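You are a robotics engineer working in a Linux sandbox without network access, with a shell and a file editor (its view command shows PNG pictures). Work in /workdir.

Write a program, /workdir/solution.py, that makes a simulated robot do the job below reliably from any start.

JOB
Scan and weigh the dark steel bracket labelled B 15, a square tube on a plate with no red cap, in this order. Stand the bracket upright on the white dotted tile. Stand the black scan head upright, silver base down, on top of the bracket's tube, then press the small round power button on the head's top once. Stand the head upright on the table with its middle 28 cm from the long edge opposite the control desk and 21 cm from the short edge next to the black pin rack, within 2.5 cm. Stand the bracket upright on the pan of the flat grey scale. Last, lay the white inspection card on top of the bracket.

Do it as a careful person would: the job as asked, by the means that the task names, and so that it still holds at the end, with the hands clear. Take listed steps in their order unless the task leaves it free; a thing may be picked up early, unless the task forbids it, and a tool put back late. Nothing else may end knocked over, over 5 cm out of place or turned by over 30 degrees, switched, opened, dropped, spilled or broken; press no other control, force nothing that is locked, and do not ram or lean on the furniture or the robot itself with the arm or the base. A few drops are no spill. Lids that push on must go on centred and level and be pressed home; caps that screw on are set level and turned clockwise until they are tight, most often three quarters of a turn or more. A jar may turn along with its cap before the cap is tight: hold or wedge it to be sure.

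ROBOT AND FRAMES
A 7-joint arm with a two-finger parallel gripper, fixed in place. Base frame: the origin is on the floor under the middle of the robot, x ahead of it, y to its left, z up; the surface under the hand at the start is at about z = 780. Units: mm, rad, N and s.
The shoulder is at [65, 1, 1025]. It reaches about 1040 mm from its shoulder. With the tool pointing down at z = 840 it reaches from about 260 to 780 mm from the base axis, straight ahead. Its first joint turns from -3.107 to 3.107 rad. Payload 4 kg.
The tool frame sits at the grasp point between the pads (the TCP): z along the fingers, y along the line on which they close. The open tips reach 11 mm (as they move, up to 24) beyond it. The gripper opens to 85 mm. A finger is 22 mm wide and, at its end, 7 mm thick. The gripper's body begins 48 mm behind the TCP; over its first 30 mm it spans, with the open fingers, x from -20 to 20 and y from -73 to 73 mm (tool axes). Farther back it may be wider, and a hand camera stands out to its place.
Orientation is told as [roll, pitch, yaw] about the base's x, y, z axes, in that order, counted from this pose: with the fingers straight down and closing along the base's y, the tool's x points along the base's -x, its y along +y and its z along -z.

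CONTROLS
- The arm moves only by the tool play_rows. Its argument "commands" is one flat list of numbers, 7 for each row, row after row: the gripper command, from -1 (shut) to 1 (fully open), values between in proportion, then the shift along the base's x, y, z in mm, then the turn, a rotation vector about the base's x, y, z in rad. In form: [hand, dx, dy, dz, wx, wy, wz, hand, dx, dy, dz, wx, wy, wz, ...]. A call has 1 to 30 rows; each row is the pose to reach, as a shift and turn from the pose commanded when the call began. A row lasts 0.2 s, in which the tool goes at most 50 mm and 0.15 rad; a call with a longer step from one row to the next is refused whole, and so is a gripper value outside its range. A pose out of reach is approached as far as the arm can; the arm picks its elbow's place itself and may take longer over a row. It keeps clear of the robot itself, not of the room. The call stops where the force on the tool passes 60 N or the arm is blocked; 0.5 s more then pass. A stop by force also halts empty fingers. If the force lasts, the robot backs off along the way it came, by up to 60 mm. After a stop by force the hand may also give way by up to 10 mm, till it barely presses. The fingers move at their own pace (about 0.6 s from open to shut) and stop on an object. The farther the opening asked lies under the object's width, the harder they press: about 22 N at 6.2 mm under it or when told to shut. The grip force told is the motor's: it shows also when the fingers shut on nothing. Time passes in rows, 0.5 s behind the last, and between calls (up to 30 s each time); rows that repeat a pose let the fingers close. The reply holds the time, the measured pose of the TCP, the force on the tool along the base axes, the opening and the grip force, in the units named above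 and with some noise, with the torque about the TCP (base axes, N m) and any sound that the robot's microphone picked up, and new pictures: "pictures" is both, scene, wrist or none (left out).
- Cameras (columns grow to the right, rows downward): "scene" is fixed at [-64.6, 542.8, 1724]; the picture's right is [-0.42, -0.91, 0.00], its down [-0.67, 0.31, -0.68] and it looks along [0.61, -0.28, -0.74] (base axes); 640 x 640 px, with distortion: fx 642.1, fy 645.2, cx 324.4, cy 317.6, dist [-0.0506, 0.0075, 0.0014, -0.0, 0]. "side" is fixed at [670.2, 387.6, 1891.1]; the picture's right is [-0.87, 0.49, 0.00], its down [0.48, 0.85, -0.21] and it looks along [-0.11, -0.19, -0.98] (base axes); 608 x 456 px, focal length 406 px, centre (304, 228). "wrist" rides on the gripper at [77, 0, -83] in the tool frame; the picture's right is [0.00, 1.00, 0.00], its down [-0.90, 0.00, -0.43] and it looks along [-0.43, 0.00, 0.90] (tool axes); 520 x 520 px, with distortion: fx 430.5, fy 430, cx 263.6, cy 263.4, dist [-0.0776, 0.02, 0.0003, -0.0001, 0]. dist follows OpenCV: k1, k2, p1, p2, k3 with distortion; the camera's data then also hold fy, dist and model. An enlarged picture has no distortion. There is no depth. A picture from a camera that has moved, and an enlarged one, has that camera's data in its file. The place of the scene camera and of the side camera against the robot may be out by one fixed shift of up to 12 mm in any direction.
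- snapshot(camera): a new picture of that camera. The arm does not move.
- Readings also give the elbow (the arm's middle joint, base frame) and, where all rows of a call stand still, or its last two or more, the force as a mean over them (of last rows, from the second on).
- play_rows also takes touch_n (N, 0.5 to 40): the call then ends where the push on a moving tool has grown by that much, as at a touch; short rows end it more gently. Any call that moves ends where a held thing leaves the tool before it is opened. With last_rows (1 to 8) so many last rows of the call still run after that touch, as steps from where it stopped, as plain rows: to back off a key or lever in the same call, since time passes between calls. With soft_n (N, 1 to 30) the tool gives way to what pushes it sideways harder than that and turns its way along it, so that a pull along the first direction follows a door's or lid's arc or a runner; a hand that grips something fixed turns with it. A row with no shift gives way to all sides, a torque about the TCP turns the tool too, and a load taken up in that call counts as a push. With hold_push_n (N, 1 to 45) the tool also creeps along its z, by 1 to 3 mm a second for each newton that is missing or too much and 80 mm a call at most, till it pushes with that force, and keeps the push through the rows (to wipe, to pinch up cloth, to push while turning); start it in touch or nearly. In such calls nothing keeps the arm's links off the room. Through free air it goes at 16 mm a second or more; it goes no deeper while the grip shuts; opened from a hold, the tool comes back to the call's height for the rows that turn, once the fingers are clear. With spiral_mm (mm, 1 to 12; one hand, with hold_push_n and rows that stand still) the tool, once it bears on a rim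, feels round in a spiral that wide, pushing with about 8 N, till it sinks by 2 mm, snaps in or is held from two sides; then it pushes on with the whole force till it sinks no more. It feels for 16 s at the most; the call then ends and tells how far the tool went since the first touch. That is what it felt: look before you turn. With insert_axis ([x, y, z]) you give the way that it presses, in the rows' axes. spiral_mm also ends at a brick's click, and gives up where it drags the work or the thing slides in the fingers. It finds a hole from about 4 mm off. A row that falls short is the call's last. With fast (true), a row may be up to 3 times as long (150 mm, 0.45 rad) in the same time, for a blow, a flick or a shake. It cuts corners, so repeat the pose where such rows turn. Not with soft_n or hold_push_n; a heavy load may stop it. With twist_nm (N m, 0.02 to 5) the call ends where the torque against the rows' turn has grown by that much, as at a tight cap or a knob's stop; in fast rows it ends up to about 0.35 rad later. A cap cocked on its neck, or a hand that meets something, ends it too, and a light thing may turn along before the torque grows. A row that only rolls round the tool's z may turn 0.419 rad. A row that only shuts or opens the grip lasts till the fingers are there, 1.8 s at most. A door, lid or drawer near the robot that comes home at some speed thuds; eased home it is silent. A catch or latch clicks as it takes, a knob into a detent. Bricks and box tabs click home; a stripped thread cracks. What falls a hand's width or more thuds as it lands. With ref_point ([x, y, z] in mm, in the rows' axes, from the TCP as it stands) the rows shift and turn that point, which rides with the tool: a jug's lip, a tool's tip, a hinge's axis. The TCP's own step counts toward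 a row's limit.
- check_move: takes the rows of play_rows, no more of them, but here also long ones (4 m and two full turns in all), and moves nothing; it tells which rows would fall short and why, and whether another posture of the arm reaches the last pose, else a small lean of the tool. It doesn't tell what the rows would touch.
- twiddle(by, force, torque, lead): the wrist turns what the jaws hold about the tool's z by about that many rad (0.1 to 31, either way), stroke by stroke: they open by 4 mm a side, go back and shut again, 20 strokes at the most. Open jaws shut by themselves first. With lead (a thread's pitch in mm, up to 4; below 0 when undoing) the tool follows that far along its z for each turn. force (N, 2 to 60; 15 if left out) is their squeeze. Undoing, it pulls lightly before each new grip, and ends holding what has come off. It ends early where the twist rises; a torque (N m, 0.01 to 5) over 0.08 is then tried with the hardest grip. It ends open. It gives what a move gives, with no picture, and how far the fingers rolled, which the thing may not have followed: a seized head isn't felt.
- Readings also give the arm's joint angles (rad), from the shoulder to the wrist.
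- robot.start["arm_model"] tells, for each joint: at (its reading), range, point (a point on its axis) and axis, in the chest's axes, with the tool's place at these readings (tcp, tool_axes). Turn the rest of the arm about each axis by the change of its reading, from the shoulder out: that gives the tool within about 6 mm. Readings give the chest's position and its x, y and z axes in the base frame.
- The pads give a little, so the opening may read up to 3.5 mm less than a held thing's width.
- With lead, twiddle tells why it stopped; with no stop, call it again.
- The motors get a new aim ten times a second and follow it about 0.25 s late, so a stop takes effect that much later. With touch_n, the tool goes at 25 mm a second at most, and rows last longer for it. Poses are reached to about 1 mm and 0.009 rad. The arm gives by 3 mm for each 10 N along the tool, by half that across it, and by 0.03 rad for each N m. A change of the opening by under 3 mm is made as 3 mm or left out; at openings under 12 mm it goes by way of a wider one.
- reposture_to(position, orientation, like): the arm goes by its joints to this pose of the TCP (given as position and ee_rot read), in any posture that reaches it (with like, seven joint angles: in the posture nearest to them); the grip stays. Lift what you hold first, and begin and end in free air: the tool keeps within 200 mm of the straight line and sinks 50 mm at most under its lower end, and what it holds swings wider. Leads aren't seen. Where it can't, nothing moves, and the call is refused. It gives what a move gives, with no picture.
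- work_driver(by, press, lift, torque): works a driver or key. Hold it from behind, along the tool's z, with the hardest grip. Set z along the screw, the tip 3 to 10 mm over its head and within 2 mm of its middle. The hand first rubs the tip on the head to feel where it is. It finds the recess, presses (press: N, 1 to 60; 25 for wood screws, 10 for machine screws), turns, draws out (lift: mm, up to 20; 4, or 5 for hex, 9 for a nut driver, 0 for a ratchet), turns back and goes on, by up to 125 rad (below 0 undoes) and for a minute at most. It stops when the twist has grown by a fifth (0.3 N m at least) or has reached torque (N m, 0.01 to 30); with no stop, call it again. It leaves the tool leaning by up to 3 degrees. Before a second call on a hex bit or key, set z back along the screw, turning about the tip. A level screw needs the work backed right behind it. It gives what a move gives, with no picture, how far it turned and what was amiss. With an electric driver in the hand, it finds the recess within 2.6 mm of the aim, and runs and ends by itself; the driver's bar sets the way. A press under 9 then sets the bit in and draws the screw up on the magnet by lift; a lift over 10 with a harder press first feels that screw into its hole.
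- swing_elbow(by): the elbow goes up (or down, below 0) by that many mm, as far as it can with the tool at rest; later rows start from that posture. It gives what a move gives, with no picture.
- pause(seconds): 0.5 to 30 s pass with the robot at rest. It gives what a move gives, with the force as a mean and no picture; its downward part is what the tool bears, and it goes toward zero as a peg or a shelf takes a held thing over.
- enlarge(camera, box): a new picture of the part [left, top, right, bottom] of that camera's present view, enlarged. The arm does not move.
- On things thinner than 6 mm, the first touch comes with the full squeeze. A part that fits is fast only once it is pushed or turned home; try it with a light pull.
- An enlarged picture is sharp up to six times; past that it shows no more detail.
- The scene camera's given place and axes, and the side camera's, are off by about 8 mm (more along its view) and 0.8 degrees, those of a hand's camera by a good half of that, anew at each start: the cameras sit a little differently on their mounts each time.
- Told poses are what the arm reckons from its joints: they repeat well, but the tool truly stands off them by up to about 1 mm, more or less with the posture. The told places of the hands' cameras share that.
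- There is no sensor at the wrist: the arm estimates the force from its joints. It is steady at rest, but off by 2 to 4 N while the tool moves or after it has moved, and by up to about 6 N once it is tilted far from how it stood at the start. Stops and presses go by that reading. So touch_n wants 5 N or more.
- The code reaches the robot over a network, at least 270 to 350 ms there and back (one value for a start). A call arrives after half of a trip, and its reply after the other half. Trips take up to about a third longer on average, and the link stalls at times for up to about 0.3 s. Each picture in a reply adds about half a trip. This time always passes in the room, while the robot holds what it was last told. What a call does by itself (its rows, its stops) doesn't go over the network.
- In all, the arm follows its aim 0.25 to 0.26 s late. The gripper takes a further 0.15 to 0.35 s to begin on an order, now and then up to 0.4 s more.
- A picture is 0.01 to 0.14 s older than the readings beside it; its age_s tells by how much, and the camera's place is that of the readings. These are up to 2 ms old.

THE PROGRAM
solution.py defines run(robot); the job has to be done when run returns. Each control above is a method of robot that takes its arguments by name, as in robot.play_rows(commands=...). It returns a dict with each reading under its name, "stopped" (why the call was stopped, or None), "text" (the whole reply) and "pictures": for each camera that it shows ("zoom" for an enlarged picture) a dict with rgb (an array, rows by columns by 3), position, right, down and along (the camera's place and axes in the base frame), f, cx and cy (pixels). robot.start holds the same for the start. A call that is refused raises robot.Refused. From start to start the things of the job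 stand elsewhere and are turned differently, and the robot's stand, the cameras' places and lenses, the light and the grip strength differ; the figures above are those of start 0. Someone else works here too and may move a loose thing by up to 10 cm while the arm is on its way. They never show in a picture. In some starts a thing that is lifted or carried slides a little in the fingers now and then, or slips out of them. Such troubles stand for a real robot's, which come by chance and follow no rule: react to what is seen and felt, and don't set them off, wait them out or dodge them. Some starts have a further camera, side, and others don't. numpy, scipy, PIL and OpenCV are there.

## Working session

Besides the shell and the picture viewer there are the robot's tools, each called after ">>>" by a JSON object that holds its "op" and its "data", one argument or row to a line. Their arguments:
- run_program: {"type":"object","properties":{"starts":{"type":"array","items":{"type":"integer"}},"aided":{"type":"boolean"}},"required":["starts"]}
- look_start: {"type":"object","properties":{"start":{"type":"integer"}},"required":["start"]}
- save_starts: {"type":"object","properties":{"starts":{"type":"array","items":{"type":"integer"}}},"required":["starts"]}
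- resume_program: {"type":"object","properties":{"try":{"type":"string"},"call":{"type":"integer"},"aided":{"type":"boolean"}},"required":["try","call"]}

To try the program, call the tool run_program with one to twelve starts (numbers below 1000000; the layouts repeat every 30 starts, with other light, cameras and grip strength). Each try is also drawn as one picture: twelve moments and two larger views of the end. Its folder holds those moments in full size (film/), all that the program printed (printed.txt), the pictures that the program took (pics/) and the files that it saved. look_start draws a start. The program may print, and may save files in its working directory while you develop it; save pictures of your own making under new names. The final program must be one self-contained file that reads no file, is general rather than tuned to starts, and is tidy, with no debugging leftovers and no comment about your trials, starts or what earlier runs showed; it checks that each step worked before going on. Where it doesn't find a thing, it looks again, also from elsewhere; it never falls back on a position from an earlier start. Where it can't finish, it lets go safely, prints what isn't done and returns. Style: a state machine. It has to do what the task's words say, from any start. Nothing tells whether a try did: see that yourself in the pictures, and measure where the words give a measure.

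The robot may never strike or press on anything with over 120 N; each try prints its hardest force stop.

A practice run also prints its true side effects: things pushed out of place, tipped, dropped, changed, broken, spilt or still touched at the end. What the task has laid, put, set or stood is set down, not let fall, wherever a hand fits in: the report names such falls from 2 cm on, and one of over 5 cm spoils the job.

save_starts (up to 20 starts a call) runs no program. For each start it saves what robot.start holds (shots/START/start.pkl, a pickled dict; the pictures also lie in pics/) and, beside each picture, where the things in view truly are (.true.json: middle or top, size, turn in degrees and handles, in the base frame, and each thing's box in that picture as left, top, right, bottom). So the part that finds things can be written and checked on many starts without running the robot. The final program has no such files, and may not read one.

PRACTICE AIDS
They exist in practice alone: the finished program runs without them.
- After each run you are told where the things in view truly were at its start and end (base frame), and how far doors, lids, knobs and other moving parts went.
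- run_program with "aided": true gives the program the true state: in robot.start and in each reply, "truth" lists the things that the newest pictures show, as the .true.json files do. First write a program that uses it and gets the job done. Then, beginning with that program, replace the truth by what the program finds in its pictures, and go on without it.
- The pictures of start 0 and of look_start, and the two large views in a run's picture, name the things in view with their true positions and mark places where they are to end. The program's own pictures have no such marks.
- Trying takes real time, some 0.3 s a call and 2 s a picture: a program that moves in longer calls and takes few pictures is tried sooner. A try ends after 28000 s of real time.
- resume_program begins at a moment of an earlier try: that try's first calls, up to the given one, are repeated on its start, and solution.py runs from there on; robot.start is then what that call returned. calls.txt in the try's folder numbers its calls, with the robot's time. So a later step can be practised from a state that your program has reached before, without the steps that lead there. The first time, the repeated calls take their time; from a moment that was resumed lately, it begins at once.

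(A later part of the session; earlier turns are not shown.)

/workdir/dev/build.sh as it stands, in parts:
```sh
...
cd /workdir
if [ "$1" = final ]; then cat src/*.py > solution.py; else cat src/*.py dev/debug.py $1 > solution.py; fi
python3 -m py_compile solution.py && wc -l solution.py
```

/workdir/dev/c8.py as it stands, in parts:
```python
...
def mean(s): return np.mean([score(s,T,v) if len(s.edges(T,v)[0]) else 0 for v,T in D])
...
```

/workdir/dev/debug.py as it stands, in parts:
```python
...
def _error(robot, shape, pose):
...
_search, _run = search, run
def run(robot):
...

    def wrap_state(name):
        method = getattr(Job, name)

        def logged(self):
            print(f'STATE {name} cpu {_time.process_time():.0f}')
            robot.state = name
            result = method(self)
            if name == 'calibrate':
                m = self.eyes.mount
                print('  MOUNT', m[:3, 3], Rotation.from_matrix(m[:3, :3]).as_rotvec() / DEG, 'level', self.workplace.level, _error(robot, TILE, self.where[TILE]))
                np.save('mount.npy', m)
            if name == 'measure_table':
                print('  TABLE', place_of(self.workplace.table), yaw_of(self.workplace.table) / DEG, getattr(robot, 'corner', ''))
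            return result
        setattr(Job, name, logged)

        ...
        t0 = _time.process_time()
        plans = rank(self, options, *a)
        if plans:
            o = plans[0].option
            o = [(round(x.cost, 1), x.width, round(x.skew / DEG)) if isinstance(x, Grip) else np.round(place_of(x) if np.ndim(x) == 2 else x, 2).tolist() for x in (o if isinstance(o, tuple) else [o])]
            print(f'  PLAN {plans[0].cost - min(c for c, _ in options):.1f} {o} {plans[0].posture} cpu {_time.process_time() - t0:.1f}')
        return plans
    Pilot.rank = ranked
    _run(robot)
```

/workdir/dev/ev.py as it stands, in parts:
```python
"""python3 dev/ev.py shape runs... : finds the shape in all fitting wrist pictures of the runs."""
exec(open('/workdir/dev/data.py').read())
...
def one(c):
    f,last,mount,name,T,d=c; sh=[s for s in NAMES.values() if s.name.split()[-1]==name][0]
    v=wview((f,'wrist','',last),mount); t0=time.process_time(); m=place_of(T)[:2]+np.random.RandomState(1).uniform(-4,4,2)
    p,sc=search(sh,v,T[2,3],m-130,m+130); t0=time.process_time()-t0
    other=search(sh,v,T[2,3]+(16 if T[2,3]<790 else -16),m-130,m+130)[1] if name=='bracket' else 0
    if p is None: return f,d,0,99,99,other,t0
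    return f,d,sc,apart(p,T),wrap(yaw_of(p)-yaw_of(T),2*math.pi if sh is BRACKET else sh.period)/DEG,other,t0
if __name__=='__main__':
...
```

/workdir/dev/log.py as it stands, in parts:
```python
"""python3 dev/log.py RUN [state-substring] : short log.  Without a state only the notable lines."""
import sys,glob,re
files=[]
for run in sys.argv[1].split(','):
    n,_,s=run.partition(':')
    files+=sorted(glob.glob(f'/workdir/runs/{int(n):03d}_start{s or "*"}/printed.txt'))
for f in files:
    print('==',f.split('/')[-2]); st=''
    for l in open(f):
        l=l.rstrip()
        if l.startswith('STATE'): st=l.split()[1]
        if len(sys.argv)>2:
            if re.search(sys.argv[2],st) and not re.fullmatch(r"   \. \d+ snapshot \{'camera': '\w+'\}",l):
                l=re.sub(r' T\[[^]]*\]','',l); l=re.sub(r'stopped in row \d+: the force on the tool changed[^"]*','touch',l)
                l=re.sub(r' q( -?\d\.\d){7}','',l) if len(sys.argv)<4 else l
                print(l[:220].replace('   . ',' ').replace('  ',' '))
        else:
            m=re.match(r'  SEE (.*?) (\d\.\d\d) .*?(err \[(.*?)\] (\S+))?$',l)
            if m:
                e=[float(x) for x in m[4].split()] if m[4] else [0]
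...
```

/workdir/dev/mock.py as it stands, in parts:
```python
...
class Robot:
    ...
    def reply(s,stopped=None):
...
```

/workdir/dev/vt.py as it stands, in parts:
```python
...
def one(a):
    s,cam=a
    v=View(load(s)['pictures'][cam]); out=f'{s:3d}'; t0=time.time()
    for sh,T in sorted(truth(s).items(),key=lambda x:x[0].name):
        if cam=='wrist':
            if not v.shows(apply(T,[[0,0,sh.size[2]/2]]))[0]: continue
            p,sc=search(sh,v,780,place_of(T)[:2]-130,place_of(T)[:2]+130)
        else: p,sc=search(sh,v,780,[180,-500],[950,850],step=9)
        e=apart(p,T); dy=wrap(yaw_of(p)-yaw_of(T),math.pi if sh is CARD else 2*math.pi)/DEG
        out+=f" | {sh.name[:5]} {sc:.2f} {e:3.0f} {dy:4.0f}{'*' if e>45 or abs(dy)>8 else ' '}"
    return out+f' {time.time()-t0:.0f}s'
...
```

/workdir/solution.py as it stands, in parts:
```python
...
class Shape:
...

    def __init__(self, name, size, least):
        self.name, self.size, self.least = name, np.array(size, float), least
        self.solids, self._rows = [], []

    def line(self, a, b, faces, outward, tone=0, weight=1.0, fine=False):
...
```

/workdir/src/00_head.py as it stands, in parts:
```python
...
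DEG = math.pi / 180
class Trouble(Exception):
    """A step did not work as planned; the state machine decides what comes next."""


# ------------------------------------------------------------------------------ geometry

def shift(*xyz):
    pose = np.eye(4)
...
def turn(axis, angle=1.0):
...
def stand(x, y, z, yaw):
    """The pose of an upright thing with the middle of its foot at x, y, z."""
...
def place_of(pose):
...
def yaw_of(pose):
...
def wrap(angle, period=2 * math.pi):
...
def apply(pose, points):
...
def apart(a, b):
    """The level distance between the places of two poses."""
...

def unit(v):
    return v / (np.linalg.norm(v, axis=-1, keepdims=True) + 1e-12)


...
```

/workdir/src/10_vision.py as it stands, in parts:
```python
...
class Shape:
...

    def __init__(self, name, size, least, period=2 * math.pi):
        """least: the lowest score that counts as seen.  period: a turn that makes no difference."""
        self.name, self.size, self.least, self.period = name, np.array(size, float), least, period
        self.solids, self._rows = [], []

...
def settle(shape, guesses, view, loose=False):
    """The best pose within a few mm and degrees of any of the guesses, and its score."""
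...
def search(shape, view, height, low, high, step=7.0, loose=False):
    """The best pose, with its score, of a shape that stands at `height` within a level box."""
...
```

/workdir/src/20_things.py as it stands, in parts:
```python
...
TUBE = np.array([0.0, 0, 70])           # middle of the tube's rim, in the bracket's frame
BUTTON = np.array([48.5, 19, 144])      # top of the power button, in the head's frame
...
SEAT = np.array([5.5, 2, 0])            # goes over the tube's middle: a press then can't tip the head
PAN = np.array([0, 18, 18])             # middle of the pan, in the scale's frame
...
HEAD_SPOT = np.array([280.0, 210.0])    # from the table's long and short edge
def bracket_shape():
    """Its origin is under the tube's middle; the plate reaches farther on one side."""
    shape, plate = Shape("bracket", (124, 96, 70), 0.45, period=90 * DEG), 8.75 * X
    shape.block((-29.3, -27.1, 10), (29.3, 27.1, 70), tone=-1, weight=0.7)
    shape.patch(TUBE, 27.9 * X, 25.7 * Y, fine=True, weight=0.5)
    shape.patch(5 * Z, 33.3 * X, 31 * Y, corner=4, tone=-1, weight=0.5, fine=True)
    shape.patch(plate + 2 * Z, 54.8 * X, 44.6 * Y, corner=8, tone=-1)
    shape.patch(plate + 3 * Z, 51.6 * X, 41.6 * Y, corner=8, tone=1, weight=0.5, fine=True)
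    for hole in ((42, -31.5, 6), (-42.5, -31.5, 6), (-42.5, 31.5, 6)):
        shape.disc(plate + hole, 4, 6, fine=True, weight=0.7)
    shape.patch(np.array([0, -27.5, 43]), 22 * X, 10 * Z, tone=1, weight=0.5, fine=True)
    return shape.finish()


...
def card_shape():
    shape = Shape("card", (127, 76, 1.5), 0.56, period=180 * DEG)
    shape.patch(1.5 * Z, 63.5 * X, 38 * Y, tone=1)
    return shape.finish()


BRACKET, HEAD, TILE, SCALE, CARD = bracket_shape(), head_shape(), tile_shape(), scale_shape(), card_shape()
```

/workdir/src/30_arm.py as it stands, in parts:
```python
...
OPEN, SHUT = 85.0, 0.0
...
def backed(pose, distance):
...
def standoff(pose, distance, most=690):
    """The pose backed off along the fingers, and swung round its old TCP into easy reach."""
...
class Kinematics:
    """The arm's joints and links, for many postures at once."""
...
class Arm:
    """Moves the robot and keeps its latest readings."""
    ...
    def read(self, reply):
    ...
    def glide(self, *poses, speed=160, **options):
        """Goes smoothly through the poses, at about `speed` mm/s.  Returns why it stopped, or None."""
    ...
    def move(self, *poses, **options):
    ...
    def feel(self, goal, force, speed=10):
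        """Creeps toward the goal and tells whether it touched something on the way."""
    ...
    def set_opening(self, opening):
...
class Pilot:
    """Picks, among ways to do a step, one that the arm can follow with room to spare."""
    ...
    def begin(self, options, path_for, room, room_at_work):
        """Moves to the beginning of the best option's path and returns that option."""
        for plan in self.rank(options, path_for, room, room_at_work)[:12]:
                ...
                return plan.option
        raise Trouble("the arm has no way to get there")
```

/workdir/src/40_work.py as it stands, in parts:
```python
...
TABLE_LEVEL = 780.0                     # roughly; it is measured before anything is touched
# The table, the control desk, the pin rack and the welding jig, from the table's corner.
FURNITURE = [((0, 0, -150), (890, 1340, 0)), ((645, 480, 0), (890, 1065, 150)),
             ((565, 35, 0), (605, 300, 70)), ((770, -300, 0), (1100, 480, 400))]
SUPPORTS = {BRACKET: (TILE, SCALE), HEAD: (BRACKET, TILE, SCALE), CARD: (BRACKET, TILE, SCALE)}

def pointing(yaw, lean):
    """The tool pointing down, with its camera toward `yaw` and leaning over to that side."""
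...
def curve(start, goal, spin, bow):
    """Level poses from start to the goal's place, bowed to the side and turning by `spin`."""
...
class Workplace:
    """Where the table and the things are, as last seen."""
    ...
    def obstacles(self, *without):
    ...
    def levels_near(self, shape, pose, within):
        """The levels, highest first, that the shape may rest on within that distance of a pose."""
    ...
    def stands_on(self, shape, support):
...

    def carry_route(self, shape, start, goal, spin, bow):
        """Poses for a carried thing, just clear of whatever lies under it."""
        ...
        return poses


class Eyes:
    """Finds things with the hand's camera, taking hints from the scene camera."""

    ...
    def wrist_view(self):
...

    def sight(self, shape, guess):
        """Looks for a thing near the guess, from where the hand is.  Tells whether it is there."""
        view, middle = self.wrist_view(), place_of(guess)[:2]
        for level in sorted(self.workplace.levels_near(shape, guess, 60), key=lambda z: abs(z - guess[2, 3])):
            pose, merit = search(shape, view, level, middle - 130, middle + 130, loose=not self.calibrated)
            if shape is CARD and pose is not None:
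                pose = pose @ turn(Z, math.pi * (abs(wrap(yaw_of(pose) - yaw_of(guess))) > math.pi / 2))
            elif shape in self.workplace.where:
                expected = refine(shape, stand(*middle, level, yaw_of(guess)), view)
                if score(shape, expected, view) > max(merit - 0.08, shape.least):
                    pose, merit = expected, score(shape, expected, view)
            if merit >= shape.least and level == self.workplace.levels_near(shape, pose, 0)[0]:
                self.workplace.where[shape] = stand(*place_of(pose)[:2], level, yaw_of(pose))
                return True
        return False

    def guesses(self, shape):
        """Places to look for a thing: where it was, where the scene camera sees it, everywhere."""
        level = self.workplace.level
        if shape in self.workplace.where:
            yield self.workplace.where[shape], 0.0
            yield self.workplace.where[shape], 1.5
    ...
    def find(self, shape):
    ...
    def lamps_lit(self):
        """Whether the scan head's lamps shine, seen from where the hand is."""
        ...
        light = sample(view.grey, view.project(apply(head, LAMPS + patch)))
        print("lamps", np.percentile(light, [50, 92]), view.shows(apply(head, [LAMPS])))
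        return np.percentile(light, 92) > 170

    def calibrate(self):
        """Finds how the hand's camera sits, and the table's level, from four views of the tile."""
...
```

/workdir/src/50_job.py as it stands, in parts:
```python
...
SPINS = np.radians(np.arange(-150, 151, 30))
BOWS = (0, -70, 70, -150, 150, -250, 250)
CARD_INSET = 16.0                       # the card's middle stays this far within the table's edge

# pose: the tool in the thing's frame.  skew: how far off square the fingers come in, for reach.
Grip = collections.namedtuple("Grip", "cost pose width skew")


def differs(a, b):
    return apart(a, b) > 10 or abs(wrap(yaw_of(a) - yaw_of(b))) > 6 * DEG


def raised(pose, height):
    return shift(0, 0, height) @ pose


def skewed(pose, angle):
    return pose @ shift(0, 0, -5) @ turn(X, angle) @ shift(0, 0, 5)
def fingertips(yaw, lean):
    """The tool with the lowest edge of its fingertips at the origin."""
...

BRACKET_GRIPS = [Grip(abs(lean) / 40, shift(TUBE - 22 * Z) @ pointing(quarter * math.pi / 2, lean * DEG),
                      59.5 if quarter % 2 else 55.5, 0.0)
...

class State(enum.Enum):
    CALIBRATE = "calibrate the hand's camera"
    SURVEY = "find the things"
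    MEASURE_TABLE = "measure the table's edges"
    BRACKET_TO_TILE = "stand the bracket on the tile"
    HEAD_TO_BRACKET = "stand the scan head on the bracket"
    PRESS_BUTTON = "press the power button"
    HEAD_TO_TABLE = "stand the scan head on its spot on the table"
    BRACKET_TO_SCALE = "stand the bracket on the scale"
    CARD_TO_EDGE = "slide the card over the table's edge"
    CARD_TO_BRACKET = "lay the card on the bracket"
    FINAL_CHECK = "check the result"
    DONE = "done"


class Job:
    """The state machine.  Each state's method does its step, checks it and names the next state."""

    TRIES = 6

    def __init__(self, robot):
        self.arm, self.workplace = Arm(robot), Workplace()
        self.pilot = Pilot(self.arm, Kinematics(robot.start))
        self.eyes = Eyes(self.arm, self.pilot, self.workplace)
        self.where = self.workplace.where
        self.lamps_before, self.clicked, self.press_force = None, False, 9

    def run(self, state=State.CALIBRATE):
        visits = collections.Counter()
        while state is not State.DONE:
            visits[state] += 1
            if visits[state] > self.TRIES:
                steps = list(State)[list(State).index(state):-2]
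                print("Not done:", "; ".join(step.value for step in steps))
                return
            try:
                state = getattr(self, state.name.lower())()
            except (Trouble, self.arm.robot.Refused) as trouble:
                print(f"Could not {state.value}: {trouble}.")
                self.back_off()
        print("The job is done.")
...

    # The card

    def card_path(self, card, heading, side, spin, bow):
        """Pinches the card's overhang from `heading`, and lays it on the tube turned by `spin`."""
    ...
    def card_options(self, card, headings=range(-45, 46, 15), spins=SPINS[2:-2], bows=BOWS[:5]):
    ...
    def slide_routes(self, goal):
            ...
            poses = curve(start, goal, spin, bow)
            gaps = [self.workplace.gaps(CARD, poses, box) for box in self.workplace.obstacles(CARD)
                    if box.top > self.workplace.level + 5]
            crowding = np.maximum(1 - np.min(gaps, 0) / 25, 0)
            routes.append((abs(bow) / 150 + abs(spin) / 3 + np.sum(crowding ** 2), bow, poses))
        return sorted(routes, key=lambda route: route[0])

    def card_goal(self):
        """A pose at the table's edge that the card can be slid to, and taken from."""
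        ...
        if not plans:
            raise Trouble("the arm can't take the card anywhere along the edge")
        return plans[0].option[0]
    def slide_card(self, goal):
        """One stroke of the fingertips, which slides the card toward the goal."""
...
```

View /workdir/v/a.png

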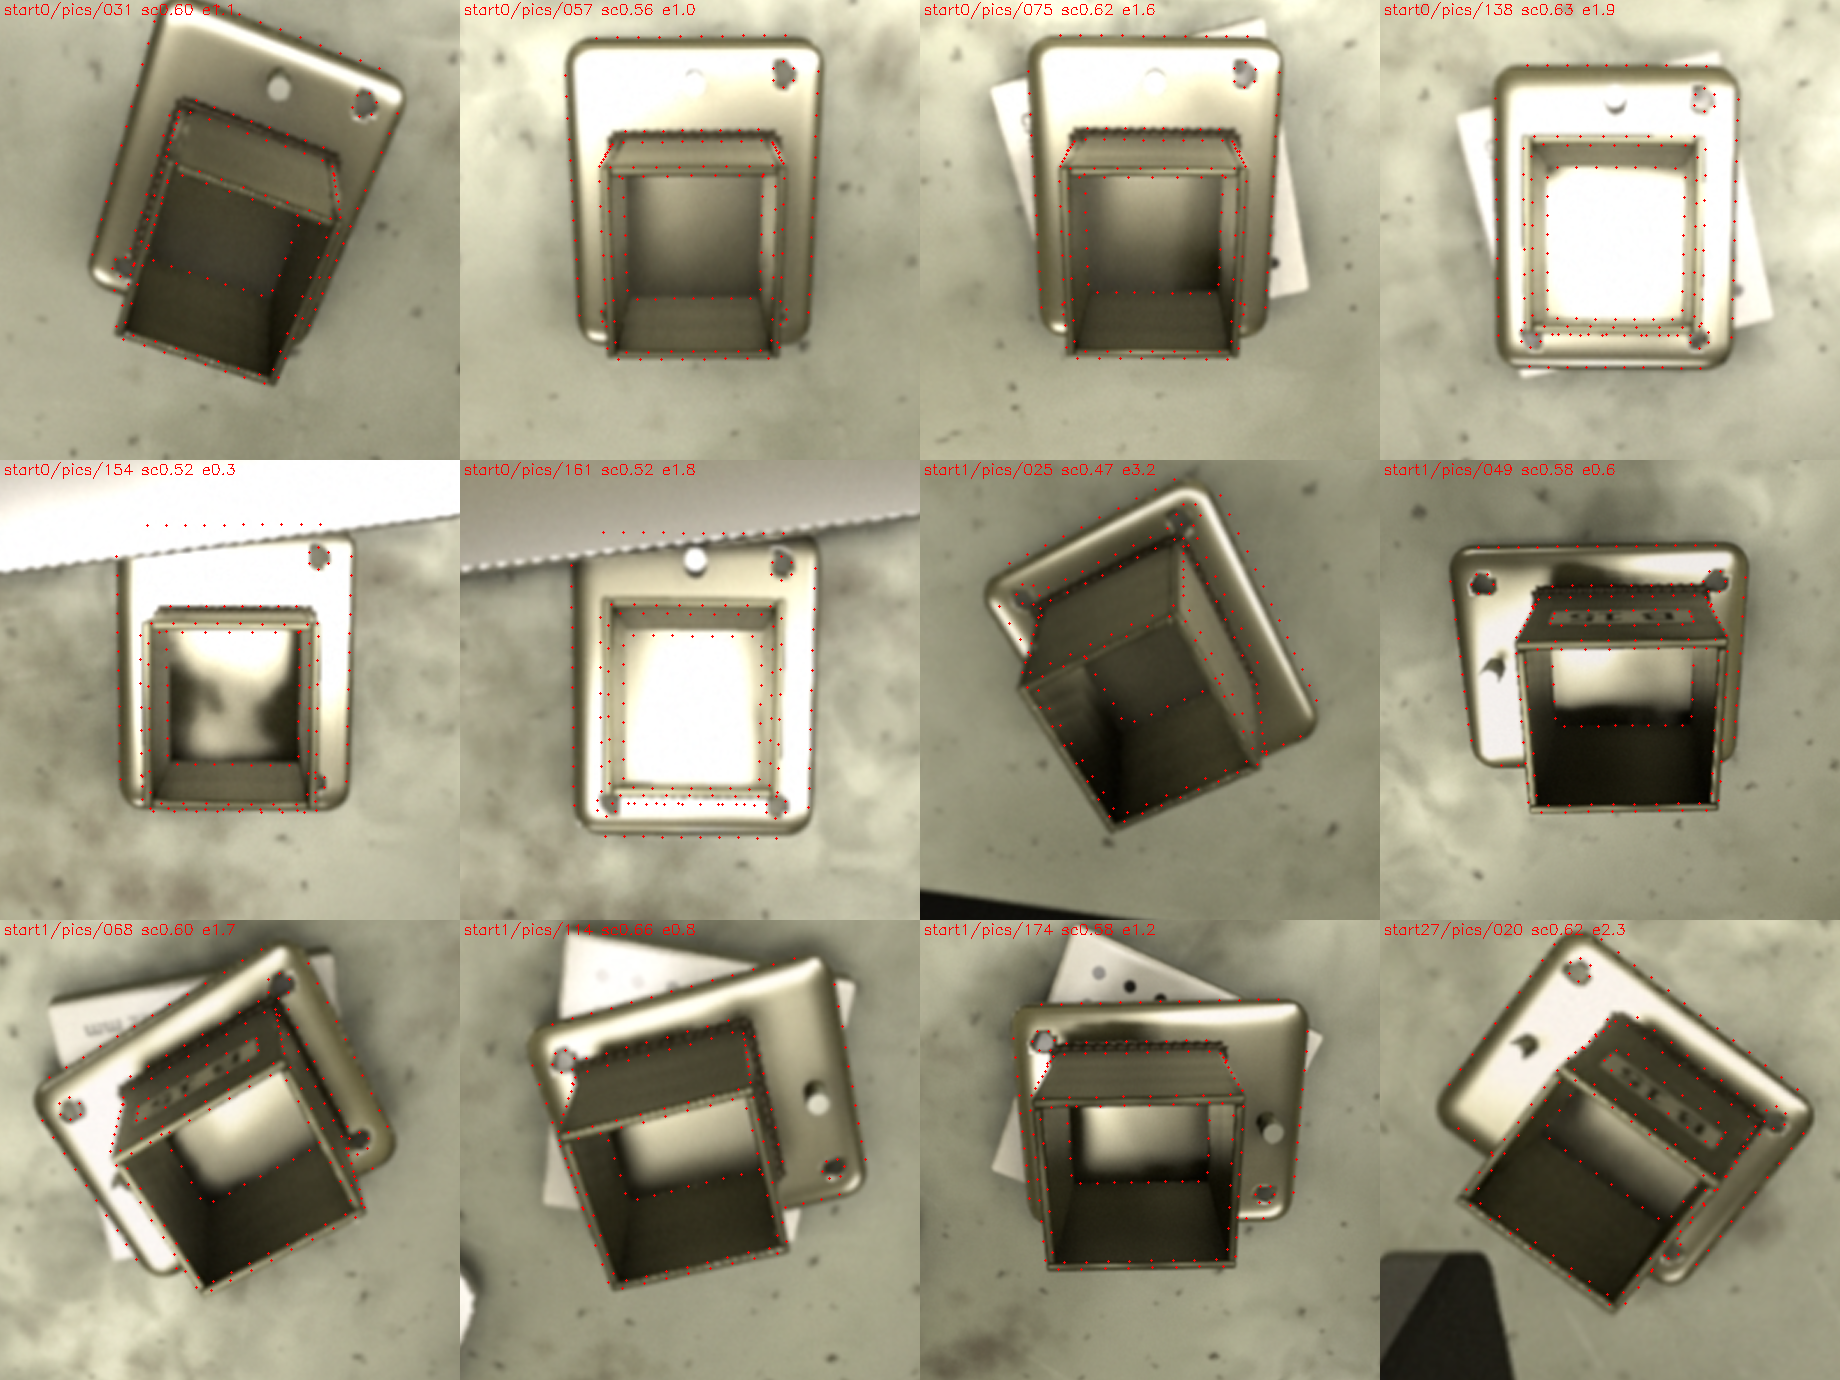

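```bash
cd /workdir; export OMP_NUM_THREADS=1 OPENBLAS_NUM_THREADS=1; python3 - <<'E'
def sub(f,a,b):
    s=open(f).read(); assert s.count(a)==1,(f,a,s.count(a)); open(f,'w').write(s.replace(a,b))
def between(f,a,b,new):
    s=open(f).read(); i=s.index(a); j=s.index(b,i) if b else len(s); open(f,'w').write(s[:i]+new+s[j:])
sub('src/10_vision.py','''    def __init__(self, name, size, least, period=2 * math.pi):
        """least: the lowest score that counts as seen.  period: a turn that makes no difference."""
        self.name, self.size, self.least, self.period = name, np.array(size, float), least, period
''','''    def __init__(self, name, size, least):
        """least: the lowest score at which the thing counts as seen."""
        self.name, self.size, self.least = name, np.array(size, float), least
''')
sub('src/20_things.py',", 0.45, period=90 * DEG)",", 0.45)")
sub('src/20_things.py',", 0.56, period=180 * DEG)",", 0.56)")
sub('dev/ev.py',"2*math.pi if sh is BRACKET else sh.period","math.pi if sh is CARD else 2*math.pi")
sub('src/00_head.py','''what comes next."""
''','''what comes next."""


class OutOfReach(Trouble):
    """No way of doing a step is within the arm's reach."""
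''')
sub('src/00_head.py','''def unit(v):''','''def differs(a, b):
    return apart(a, b) > 10 or abs(wrap(yaw_of(a) - yaw_of(b))) > 6 * DEG


def raised(pose, height):
    return shift(0, 0, height) @ pose


def unit(v):''')
sub('src/30_arm.py','raise Trouble("the arm has no way to get there")','raise OutOfReach("the arm has no way to get there")')
f='src/40_work.py'
between(f,"# The table, the control desk","SUPPORTS",'''CLEARANCE = 28.0                        # kept under a carried thing
# From the table's corner: the table, control desk, pin rack, welding jig and stamping place.
FURNITURE = [((0, 0, -150), (890, 1340, 0)), ((645, 480, 0), (890, 1065, 150)), ((565, 35, 0), (605, 300, 70)),
             ((770, -300, 0), (1100, 480, 400)), ((255, 1055, 0), (890, 1340, 30)), ((255, 1250, 0), (890, 1340, 90))]
''')
between(f,"    def carry_route(","class Eyes",'''    def crowding(self, shape, poses):
        """For each pose of a thing on the table: from 0 in the open to 1 against something."""
        gaps = [self.gaps(shape, poses, box) for box in self.obstacles(shape) if box.top > self.level + 5]
        return np.maximum(1 - np.min(gaps, 0) / 25, 0)

    def carry_route(self, shape, start, goal, spin, bow):
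        """Poses for a carried thing: low, and rising in good time over whatever lies under it."""
        poses = curve(start, goal, spin, bow)
        floor = np.r_[start[2, 3], np.full(len(poses) - 2, self.level), goal[2, 3]]
        for box in self.obstacles(shape):
            gaps = self.gaps(shape, poses, box)
            near = gaps < 30
            if box.top > start[2, 3] + 25:      # a tall neighbour is left behind, not climbed
                near &= (gaps < gaps[0] - 1) | (gaps == 0) & (np.arange(len(poses)) > 1)
            floor = np.where(near, np.maximum(floor, box.top), floor)
        along = np.r_[0, np.cumsum(np.linalg.norm(np.diff(place_of(poses), axis=0), axis=1))]
        poses[:, 2, 3] = np.max(floor - 1.3 * np.abs(along - along[:, None]), 1) + CLEARANCE
        return poses


''')
between(f,"    def sight(self","    def guesses(",'''    def sight(self, shape, guess):
        """Looks for a thing near the guess, from where the hand is.  Tells whether it is there."""
        view, middle, hits = self.wrist_view(), place_of(guess)[:2], []
        for level in self.workplace.levels_near(shape, guess, 60):
            found = [(*search(shape, view, level, middle - 130, middle + 130, loose=not self.calibrated), 0)]
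            if shape in self.workplace.where:
                found.append((*settle(shape, [stand(*middle, level, yaw_of(guess))], view), 0.05))
            hits += [(merit + favour, stand(*place_of(pose)[:2], level, yaw_of(pose))) for pose, merit, favour in found
                     if merit >= shape.least and level == self.workplace.levels_near(shape, pose, 0)[0]]
        if hits:
            self.workplace.where[shape] = max(hits, key=lambda hit: hit[0])[1]
        return bool(hits)

    def confirm(self, shape):
        """Makes sure, from close by, that a thing is still where it was last seen."""
        pose, merit = settle(shape, [self.workplace.where[shape]], self.wrist_view())
        print("confirm", shape.name, round(merit, 2), round(apart(pose, self.workplace.where[shape]), 1))
        if merit < 0.3:
            raise Trouble(f"the {shape.name} is not where it was seen")

''')
between(f,'''        print("lamps"''',"    def calibrate(",'''        return np.percentile(light, 92) - np.median(light) > 70

''')
f='src/50_job.py'
between(f,"# pose: the tool in","def skewed",'''# pose: the tool in the thing's frame.  skew: how far off square the fingers come in, for reach.
Grip = collections.namedtuple("Grip", "cost pose width skew")


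''')
between(f,"BRACKET_GRIPS =","class State",'''def head_grips(*skews):
    """The head is taken over its middle from the button's end, which keeps clear of its lever."""
    return [Grip((lean - 35) / 20 + abs(skew) / 2, shift(0, 0, 122 + abs(skew) / 3) @ pointing(0, lean * DEG),
                 74.0, skew * DEG) for lean in (35, 45) for skew in skews]


BRACKET_GRIPS = [Grip(abs(lean) / 40, shift(TUBE - 22 * Z) @ pointing(quarter * math.pi / 2, lean * DEG), 57.5, 0.0)
                 for quarter in range(4) for lean in (0, -15, 15, -30, 30, -42, 42)]
HEAD_GRIPS, FAR_HEAD_GRIPS = head_grips(0), head_grips(0, -3, 3, -6, 6, -9, 9, -12, 12, -15, 15)


''')
between(f,"class State","    # The card\n",'''class State(enum.Enum):
    CALIBRATE = "calibrate the hand's camera"
    SURVEY = "find the things"
    MEASURE_TABLE = "measure the table's edges"
    BRACKET_TO_TILE = "stand the bracket on the tile"
    HEAD_INTO_REACH = "bring the scan head within reach"
    HEAD_TO_BRACKET = "stand the scan head on the bracket"
    PRESS_BUTTON = "press the power button"
    HEAD_TO_TABLE = "stand the scan head on its spot on the table"
    BRACKET_TO_SCALE = "stand the bracket on the scale"
    CARD_TO_EDGE = "slide the card over the table's edge"
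    CARD_TO_BRACKET = "lay the card on the bracket"
    FINAL_CHECK = "check the result"
    DONE = "done"


class Job:
    """The state machine.  Each state's method does its step, checks it and names the next state."""

    TRIES = 6
    AFTER_TROUBLE = {State.HEAD_INTO_REACH: State.HEAD_TO_BRACKET, State.CARD_TO_BRACKET: State.CARD_TO_EDGE}

    def __init__(self, robot):
        self.arm, self.workplace = Arm(robot), Workplace()
        self.pilot = Pilot(self.arm, Kinematics(robot.start))
        self.eyes = Eyes(self.arm, self.pilot, self.workplace)
        self.where = self.workplace.where
        self.lamps_before, self.clicked, self.press_force = None, False, 9

    def run(self, state=State.CALIBRATE):
        visits = collections.Counter()
        while state is not State.DONE:
            visits[state] += 1
            if visits[state] > self.TRIES:
                print("Not done:", "; ".join(step.value for step in list(State)[list(State).index(state):-1]))
                return
            try:
                state = getattr(self, state.name.lower())()
            except (Trouble, self.arm.robot.Refused) as trouble:
                print(f"Could not {state.value}: {trouble}.")
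                self.back_off()
                state = self.AFTER_TROUBLE.get(state, state)
        print("The job is done.")

    # States

    def calibrate(self):
        self.eyes.find(TILE)
        self.eyes.calibrate()
        return State.SURVEY

    def survey(self):
        for shape in (HEAD, BRACKET, SCALE, CARD):
            if shape not in self.where:
                self.eyes.find(shape)
        return State.MEASURE_TABLE

    def measure_table(self):
        self.eyes.measure_table()
        return State.BRACKET_TO_TILE

    def bracket_to_tile(self):
        if not self.workplace.stands_on(BRACKET, TILE):
            self.eyes.find(TILE)
        self.stand_on(BRACKET, BRACKET_GRIPS, apply(self.where[TILE], TILE.size[2] * Z), within=10)
        return State.HEAD_TO_BRACKET

    def head_into_reach(self):
        def ways():
            head = self.where[HEAD]
            goals = [(spin, shift(-nearer, aside, 0) @ head @ turn(Z, spin))
                     for nearer in (30, 70, 110) for aside in (-70, 0, 70) for spin in SPINS[3:-3]]
            crowding = self.workplace.crowding(HEAD, np.array([goal for _, goal in goals]))
            return [(3 * crowded, goal, spin, 0) for (spin, goal), crowded in zip(goals, crowding) if crowded < 0.7]

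        self.transfer(HEAD, FAR_HEAD_GRIPS, ways)
        return State.HEAD_TO_BRACKET

    def head_to_bracket(self):
        if not self.workplace.stands_on(HEAD, BRACKET):
            self.eyes.find(BRACKET)
        if not self.workplace.stands_on(BRACKET, TILE):
            return State.BRACKET_TO_TILE
        try:
            self.stand_on(HEAD, HEAD_GRIPS, apply(self.where[BRACKET], TUBE), within=8, seat=SEAT)
        except OutOfReach:
            return State.HEAD_INTO_REACH
        return State.PRESS_BUTTON

    def press_button(self):
        def path_for(option):
            press = self.where[HEAD] @ shift(BUTTON) @ fingertips(*option)
            return [standoff(press, Eyes.FAR - 40), standoff(press, Eyes.NEAR), raised(press, 10), press]

        options = [(abs(yaw) / 60, (yaw * DEG, 15 * DEG)) for yaw in (0, -25, 25, 50)]
        far, near, ready, press = path_for(self.approach(HEAD, lambda: options, path_for))
        if self.lamps_before is None:
            self.lamps_before = self.eyes.lamps_lit()
        elif self.clicked or self.eyes.lamps_lit() != self.lamps_before:
            return State.HEAD_TO_TABLE
        if not self.workplace.stands_on(HEAD, BRACKET):
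            return State.HEAD_TO_BRACKET
        self.arm.set_opening(SHUT)
        self.arm.move(ready, speed=80)
        self.arm.feel(raised(press, -7), self.press_force, speed=4)
        self.clicked = "click" in self.arm.reply["text"]
        self.press_force = min(self.press_force + 3, 15)
        self.arm.move(ready, near, speed=80)
        self.arm.set_opening(OPEN)
        switched = self.eyes.lamps_lit() != self.lamps_before
        self.arm.move(far)
        if not (switched or self.clicked):
            raise Trouble("the button did not click and the lamps are as before")
        return State.HEAD_TO_TABLE

    def head_to_table(self):
        self.stand_on(HEAD, HEAD_GRIPS, self.head_spot(), within=6)
        return State.FINAL_CHECK if self.workplace.stands_on(CARD, BRACKET) else State.BRACKET_TO_SCALE

    def bracket_to_scale(self):
        self.eyes.find(SCALE)
        self.stand_on(BRACKET, BRACKET_GRIPS, apply(self.where[SCALE], PAN), within=10)
        return State.CARD_TO_EDGE

    def card_to_edge(self):
        self.eyes.find(CARD)
        if self.workplace.stands_on(CARD, BRACKET):
            return State.FINAL_CHECK
        goal = self.card_goal()
        for _ in range(9):
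            if (self.card_overhangs() and apart(self.where[CARD], goal) < 40
                    and abs(wrap(yaw_of(self.where[CARD]) - yaw_of(goal), math.pi)) < 12 * DEG):
                return State.CARD_TO_BRACKET
            self.slide_card(goal)
        raise Trouble("the card does not follow the fingers")

    def card_to_bracket(self):
        def path_for(option):
            return self.card_path(self.where[CARD], *option)

        self.eyes.find(BRACKET)
        if not self.workplace.stands_on(BRACKET, SCALE):
            return State.BRACKET_TO_SCALE
        option = self.approach(CARD, lambda: self.card_options(self.where[CARD]), path_for)
        if not self.card_overhangs():
            raise Trouble("the card does not stand out over the table's edge")
        self.arm.set_opening(30)
        _, _, ready, pinch, *route, lay, clear, away = path_for(option)
        self.arm.move(ready, speed=80)
        if self.arm.feel(pinch, 8, speed=20):
            raise Trouble("the fingers met something")
        with self.holding(CARD, 2.5, 1.5, pinch, route):
            self.arm.move(route[0], speed=50)
            self.arm.move(*route[1:], speed=110)
            self.arm.move(lay, speed=30)
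        self.arm.set_opening(22)
        self.arm.move(clear, speed=50)
        self.arm.move(away)
        self.arm.set_opening(OPEN)
        return State.FINAL_CHECK

    def final_check(self):
        self.eyes.find(CARD)
        if not self.workplace.stands_on(CARD, BRACKET):
            return State.CARD_TO_EDGE
        self.eyes.find(HEAD)
        if np.linalg.norm(place_of(self.where[HEAD]) - self.head_spot()) > 10:
            return State.HEAD_TO_TABLE
        return State.DONE

    # Moves that several states share

    def head_spot(self):
        return apply(self.workplace.table, [*HEAD_SPOT, 0])

    def back_off(self):
        with contextlib.suppress(Trouble, self.arm.robot.Refused):
            self.arm.set_opening(min(self.arm.opening + 22, OPEN))
            clear = backed(self.arm.pose, 60)
            self.arm.move(clear, standoff(raised(clear, 120), 0), speed=80)
            self.arm.set_opening(OPEN)

    def approach(self, shape, options, path_for):
        """Goes to the second pose of the best option's path, looking at the thing on the way."""
        for _ in range(4):
            expected = self.where[shape]
            option = self.pilot.begin(options(), path_for, self.workplace.obstacles(),
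                                      self.workplace.obstacles(shape))
            if not self.eyes.sight(shape, expected):
                self.eyes.find(shape)
            elif not differs(expected, self.where[shape]):
                far, near = path_for(option)[:2]
                self.arm.move(near)
                if self.eyes.sight(shape, expected) and not differs(expected, self.where[shape]):
                    return option
                self.arm.move(far)
        raise Trouble(f"the {shape.name} is not where it was seen")

    def stand_on(self, shape, grips, spot, within, seat=np.zeros(3)):
        """Stands a thing with its `seat` on the spot, and checks that it is within that distance."""
        def ways():
            return [(abs(spin) / 3 + abs(bow) / 200, stand(*spot, yaw_of(self.where[shape]) + spin) @ shift(-seat),
                     spin, bow) for spin in SPINS for bow in BOWS]

        self.transfer(shape, grips, ways)
        if np.linalg.norm(apply(self.where[shape], seat) - spot) > within:
            raise Trouble(f"the {shape.name} stands off its place")

    def transfer(self, shape, grips, ways):
        """Takes a thing, sets it down by one of the (cost, goal, spin, bow) ways and looks at it."""
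        def route_for(*way):
            return self.workplace.carry_route(shape, self.where[shape], *way)

        def options():
            rated = [(cost + route_for(*way)[:, 2, 3].mean() / 15, way) for cost, *way in ways()]
            return [(grip.cost + cost, (grip, *way)) for grip in grips for cost, way in rated]

        def path_for(option):
            grip, goal, spin, bow = option
            take, put = skewed(self.where[shape] @ grip.pose, grip.skew), goal @ grip.pose
            route = [skewed(pose @ grip.pose, grip.skew * max(1 - index / 18, 0))
                     for index, pose in enumerate(route_for(goal, spin, bow))]
            return [standoff(take, Eyes.FAR), standoff(take, Eyes.NEAR), standoff(take, 50, 722), take,
                    *route, put, backed(put, 55), standoff(put, Eyes.FAR - 40)]

        option = self.approach(shape, options, path_for)
        grip = option[0]
        _, _, ready, take, *route, put, clear, away = path_for(option)
        self.arm.move(ready, speed=100)
        self.eyes.confirm(shape)
        if self.arm.feel(take, 10, speed=20):
            raise Trouble("the fingers met something")
        with self.holding(shape, grip.width, 4.5 + 35 * abs(grip.skew), take, route):
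            self.arm.move(route[0], speed=40)
            self.arm.move(*route[1:], speed=110)
            if not self.arm.feel(raised(put, -8), 8):
                raise Trouble("there is nothing to set it on")
        self.arm.set_opening(OPEN)
        self.arm.move(clear, speed=60)
        self.arm.move(away)
        if not self.eyes.sight(shape, self.where[shape]):
            self.eyes.find(shape)

    @contextlib.contextmanager
    def holding(self, shape, width, within, take, route):
        """Grips a thing and keeps track of it.  In case of trouble it is put back where it was."""
        def held():
            return abs(self.arm.opening - width) < within

        self.arm.set_opening(SHUT)
        if not held():
            raise Trouble(f"the {shape.name} is not between the fingers")
        in_hand = np.linalg.inv(take) @ self.where[shape]
        try:
            yield
        except Trouble:
            self.arm.set_opening(SHUT)
            if held():
                reached = int(np.argmin([apart(pose, self.arm.pose) for pose in route]))
                self.arm.glide(*route[reached::-1], speed=80)
                self.arm.feel(raised(take, -8), 8)
            raise
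        finally:
            pose = self.arm.pose @ in_hand
            self.where[shape] = stand(*place_of(pose)[:2], self.workplace.levels_near(shape, pose, 0)[0], yaw_of(pose))

''')
sub(f,'''    def card_path(self''','''    def card_overhangs(self):
        return abs(apply(np.linalg.inv(self.workplace.table), place_of(self.where[CARD]))[0] - CARD_INSET) < 4.5

    def card_path(self''')
sub(f,'''            gaps = [self.workplace.gaps(CARD, poses, box) for box in self.workplace.obstacles(CARD)
                    if box.top > self.workplace.level + 5]
            crowding = np.maximum(1 - np.min(gaps, 0) / 25, 0)
            routes.append((abs(bow) / 150 + abs(spin) / 3 + np.sum(crowding ** 2), bow, poses))
''','''            crowding = np.sum(self.workplace.crowding(CARD, poses) ** 2)
            routes.append((abs(bow) / 150 + abs(spin) / 3 + crowding, bow, poses))
''')
sub(f,'raise Trouble("the arm can\'t take the card anywhere along the edge")','raise OutOfReach("the arm can\'t take the card anywhere along the edge")')
f='dev/debug.py'
sub(f,"    _run(robot)\n",'''    import sys

    class Tee:
        def __init__(self):
            self.file, self.out = open('log.txt', 'w'), sys.stdout

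        def write(self, text):
            self.file.write(text)
            self.file.flush()
            if text.startswith(('Could', 'Not done', 'The job')):
                self.out.write(text[:110] + '\\n')

        def flush(self):
            pass
    with contextlib.redirect_stdout(Tee()):
        _run(robot)
''')
sub(f,"""    def wrap_state(name):""","""    sight = Eyes.sight

    def sighted(self, shape, guess):
        seen = sight(self, shape, guess)
        print(f'  SIGHT {shape.name}', f'{place_of(self.workplace.where[shape])} {_error(robot, shape, self.workplace.where[shape])}' if seen else 'MISSED')
        return seen
    Eyes.sight = sighted

    def wrap_state(name):""")
open('dev/log.py','w').write('''"""python3 dev/log.py RUN[:START],... [state-regex] [q] : short log.  Without a state only the notable lines."""
import sys,glob,re
files=[]
for run in sys.argv[1].split(','):
    n,_,s=run.partition(':')
    files+=sorted(glob.glob(f'/workdir/runs/{int(n):03d}_start{s or "*"}/log.txt'))
for f in files:
    print('==',f.split('/')[-2]); st=''; see=[]; conf=[]; holding=False
    for l in open(f):
        l=l.rstrip()
        if l.startswith('STATE'): st=l.split()[1]
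        if len(sys.argv)>2:
            if re.search(sys.argv[2],st) and not re.fullmatch(r"   \\. \\d+ snapshot \\{'camera': '\\w+'\\}",l):
                l=re.sub(r' T\\[[^]]*\\]','',l); l=re.sub(r'stopped in row \\d+: the force on the tool changed[^"]*?\\'','touch',l)
                l=re.sub(r' q( -?\\d\\.\\d){7}','',l) if len(sys.argv)<4 else l
                print(l[:220].replace('   . ',' ').replace('  ',' '))
        elif l.startswith('  SEE'): see.append(re.search(r' (\\d\\.\\d\\d) ',l)[1])
        elif l.startswith('  SIGHT'):
            m=re.search(r'err \\[(.*?)\\] (\\S+)$',l); e=[float(x) for x in m[1].split()]+[float(m[2])] if m else [0]
            if 'MISSED' in l or (max(map(abs,e))>3.5 and st!='calibrate') or (see and max(map(float,see[-3:]))<0.52): print(st,l[:100],see[-3:])
            see=[]
        elif l.startswith('confirm'): conf.append(l.split()[-3][0]+l.split()[-2]+'/'+l.split()[-1])
        elif l.startswith('   .'):
            op=re.search(r' op (\\S+) ',l); op=float(op[1]) if op else 85
            moved=re.search(r'\\[(bracket|scan head|tile|scale|card) \\(.*',l)
            odd=moved and ((op>80 and st!='card_to_edge') or re.search(r'\\[(tile|scale) ',l) or any(float(t)>(7 if n=='card' else 3) for n,t in re.findall(r'\\[([a-z ]+) \\([^)]*, (\\S+)\\)\\]',l)))
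            if odd or re.search(r'REFUSED|left the tool|heard|fell|out of reach|passed|blocked',l) and not (st=='card_to_edge' and 'left the tool' in l) and not (st=='press_button' and 'click' in l):
                print(st,re.sub(r' T\\[[^]]*\\]| q( -?\\d\\.\\d){7}','',l)[:230].replace('   . ',' '))
        elif l.startswith('  MOUNT'): print(re.sub(r'(\\.\\d)\\d+',r'\\1',l),end='')
        elif not l.startswith(('STATE','  PLAN')): print(re.sub(r'(\\.\\d\\d)\\d+',r'\\1',l)[:200])
    print('  confirm',' '.join(conf))
''')
E
dev/build.sh; cat dev/mock.py
```

```text
1397 solution.py
"""Kinematic stand-in for the robot: checks the planner on all layouts."""
import sys,pickle,json,time; sys.path.insert(0,'/workdir/dev')
from mk import source
exec(source('59'))
np.set_printoptions(precision=1,suppress=True,linewidth=200)
NAMES={'welded bracket':BRACKET,'black scan head':HEAD,'calibration tile':TILE,'parts scale pan':SCALE,'index card':CARD}
def truth(s):
    t={}
    for c in ['scene','wrist','side']:
        for x in json.load(open(f'/workdir/shots/{s}/pics/000_{c}.true.json'))['things']:
            if x['name'] in NAMES:
                c=x.get('centre',x.get('top')); sh=NAMES[x['name']]
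                t[sh]=stand(c[0],c[1]+(18 if sh is SCALE else 0),780,x['yaw']*DEG)
            if x['name']=='welding table top': tab=shift(x['top'][0]-445,x['top'][1]-670,780)
    return t,tab
class Robot:
    class Refused(Exception): pass
    def __init__(s,n):
        s.start=pickle.load(open(f'/workdir/shots/{n}/start.pkl','rb')); s.k=Kinematics(s.start); s.q=np.array(s.start['joint angles']); s.op=85; s.n=0; s.jumps=0
    def reply(s,stopped=None):
        T=s.k.forward(s.q)[0]
        return {'position':place_of(T),'ee_rot':Rotation.from_matrix(T[:3,:3]@DOWN[:3,:3]).as_euler('xyz'),'opening':s.op,'joint angles':s.q,'stopped':stopped,'text':''}
    def play_rows(s,commands,**kw):
        rows=np.reshape(commands,(-1,7)); T=s.k.forward(s.q)[0]; s.n+=1
        d=np.diff(np.r_[np.zeros((1,7)),rows],axis=0)
        assert len(rows)<=30 and np.linalg.norm(d[:,1:4],axis=1).max()<=50 and np.linalg.norm(d[:,4:],axis=1).max()<=0.15
        P=np.array([shift(place_of(T)+r[1:4])@turn(r[4:])@shift(-place_of(T))@T for r in rows])
        Q=s.k.track(s.q[None],P[None])[0]; s.q=Q[-1]
        m=np.minimum(Q-s.k.low,s.k.high-Q).min(0)
        if m.min()<0.05: s.log+=f' LIMIT{m.argmin()+1}({m.min():.2f})'
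        s.op=(rows[-1,0]+1)*42.5
        t=s.reply('touch' if kw.get('touch_n',99)<=9 and abs(rows[-1,3])>3*np.hypot(*rows[-1,1:3]) else None)
        if t['stopped']: s.q=s.k.track(s.q[None],raised(P[-1],8)[None,None])[0,0]; t=s.reply('touch')
        return t
    def reposture_to(s,position,orientation,like):
        s.q=np.array(like); s.jumps+=1; s.log+=' J'; return s.reply()
def one(n):
    r=Robot(n); r.log=''; t,tab=truth(n); t0=time.time()
    job=Job(r); job.where.update(t); job.workplace.table=tab
    job.eyes.sight=lambda *a,**k: True
    job.check_hold=lambda *a,**k: None
    job.eyes.lamps_lit=lambda it=iter([1,0]): next(it)
    rank=job.pilot.rank
    def ranked(o,*a):
        p=rank(o,*a); r.log+=f' {p[0].cost-min(c for c,_ in o):.1f}' if p else ' NONE'
        if p and isinstance(p[0].option,tuple) and isinstance(p[0].option[0],Grip) and p[0].option[0].skew: r.log+=f'(skew {p[0].option[0].skew/DEG:.0f})'
        return p
    job.pilot.rank=ranked
    global print
    print=lambda *a,**k: None
    for st in list(State)[3:-2]:
        r.log+=f' |{st.name[0]}{st.name.split("_")[-1][0]}'
        try: getattr(job,st.name.lower())()
        except Trouble as e:
            r.log+=' FAIL '+str(e)
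            if st is State.HEAD_TO_BRACKET: job.where[HEAD]=shift(apply(job.where[BRACKET],TUBE))@turn(Z,bearing(job.where[BRACKET])+math.pi/2)
    return f'{n:2d} {time.time()-t0:3.0f}s {r.n}'+r.log
if __name__=='__main__':
    from multiprocessing import Pool
    with Pool(2) as P:
        for o in P.imap(one,range(int(sys.argv[1]),int(sys.argv[2]))): sys.stdout.write(o+'\n'); sys.stdout.flush()
```

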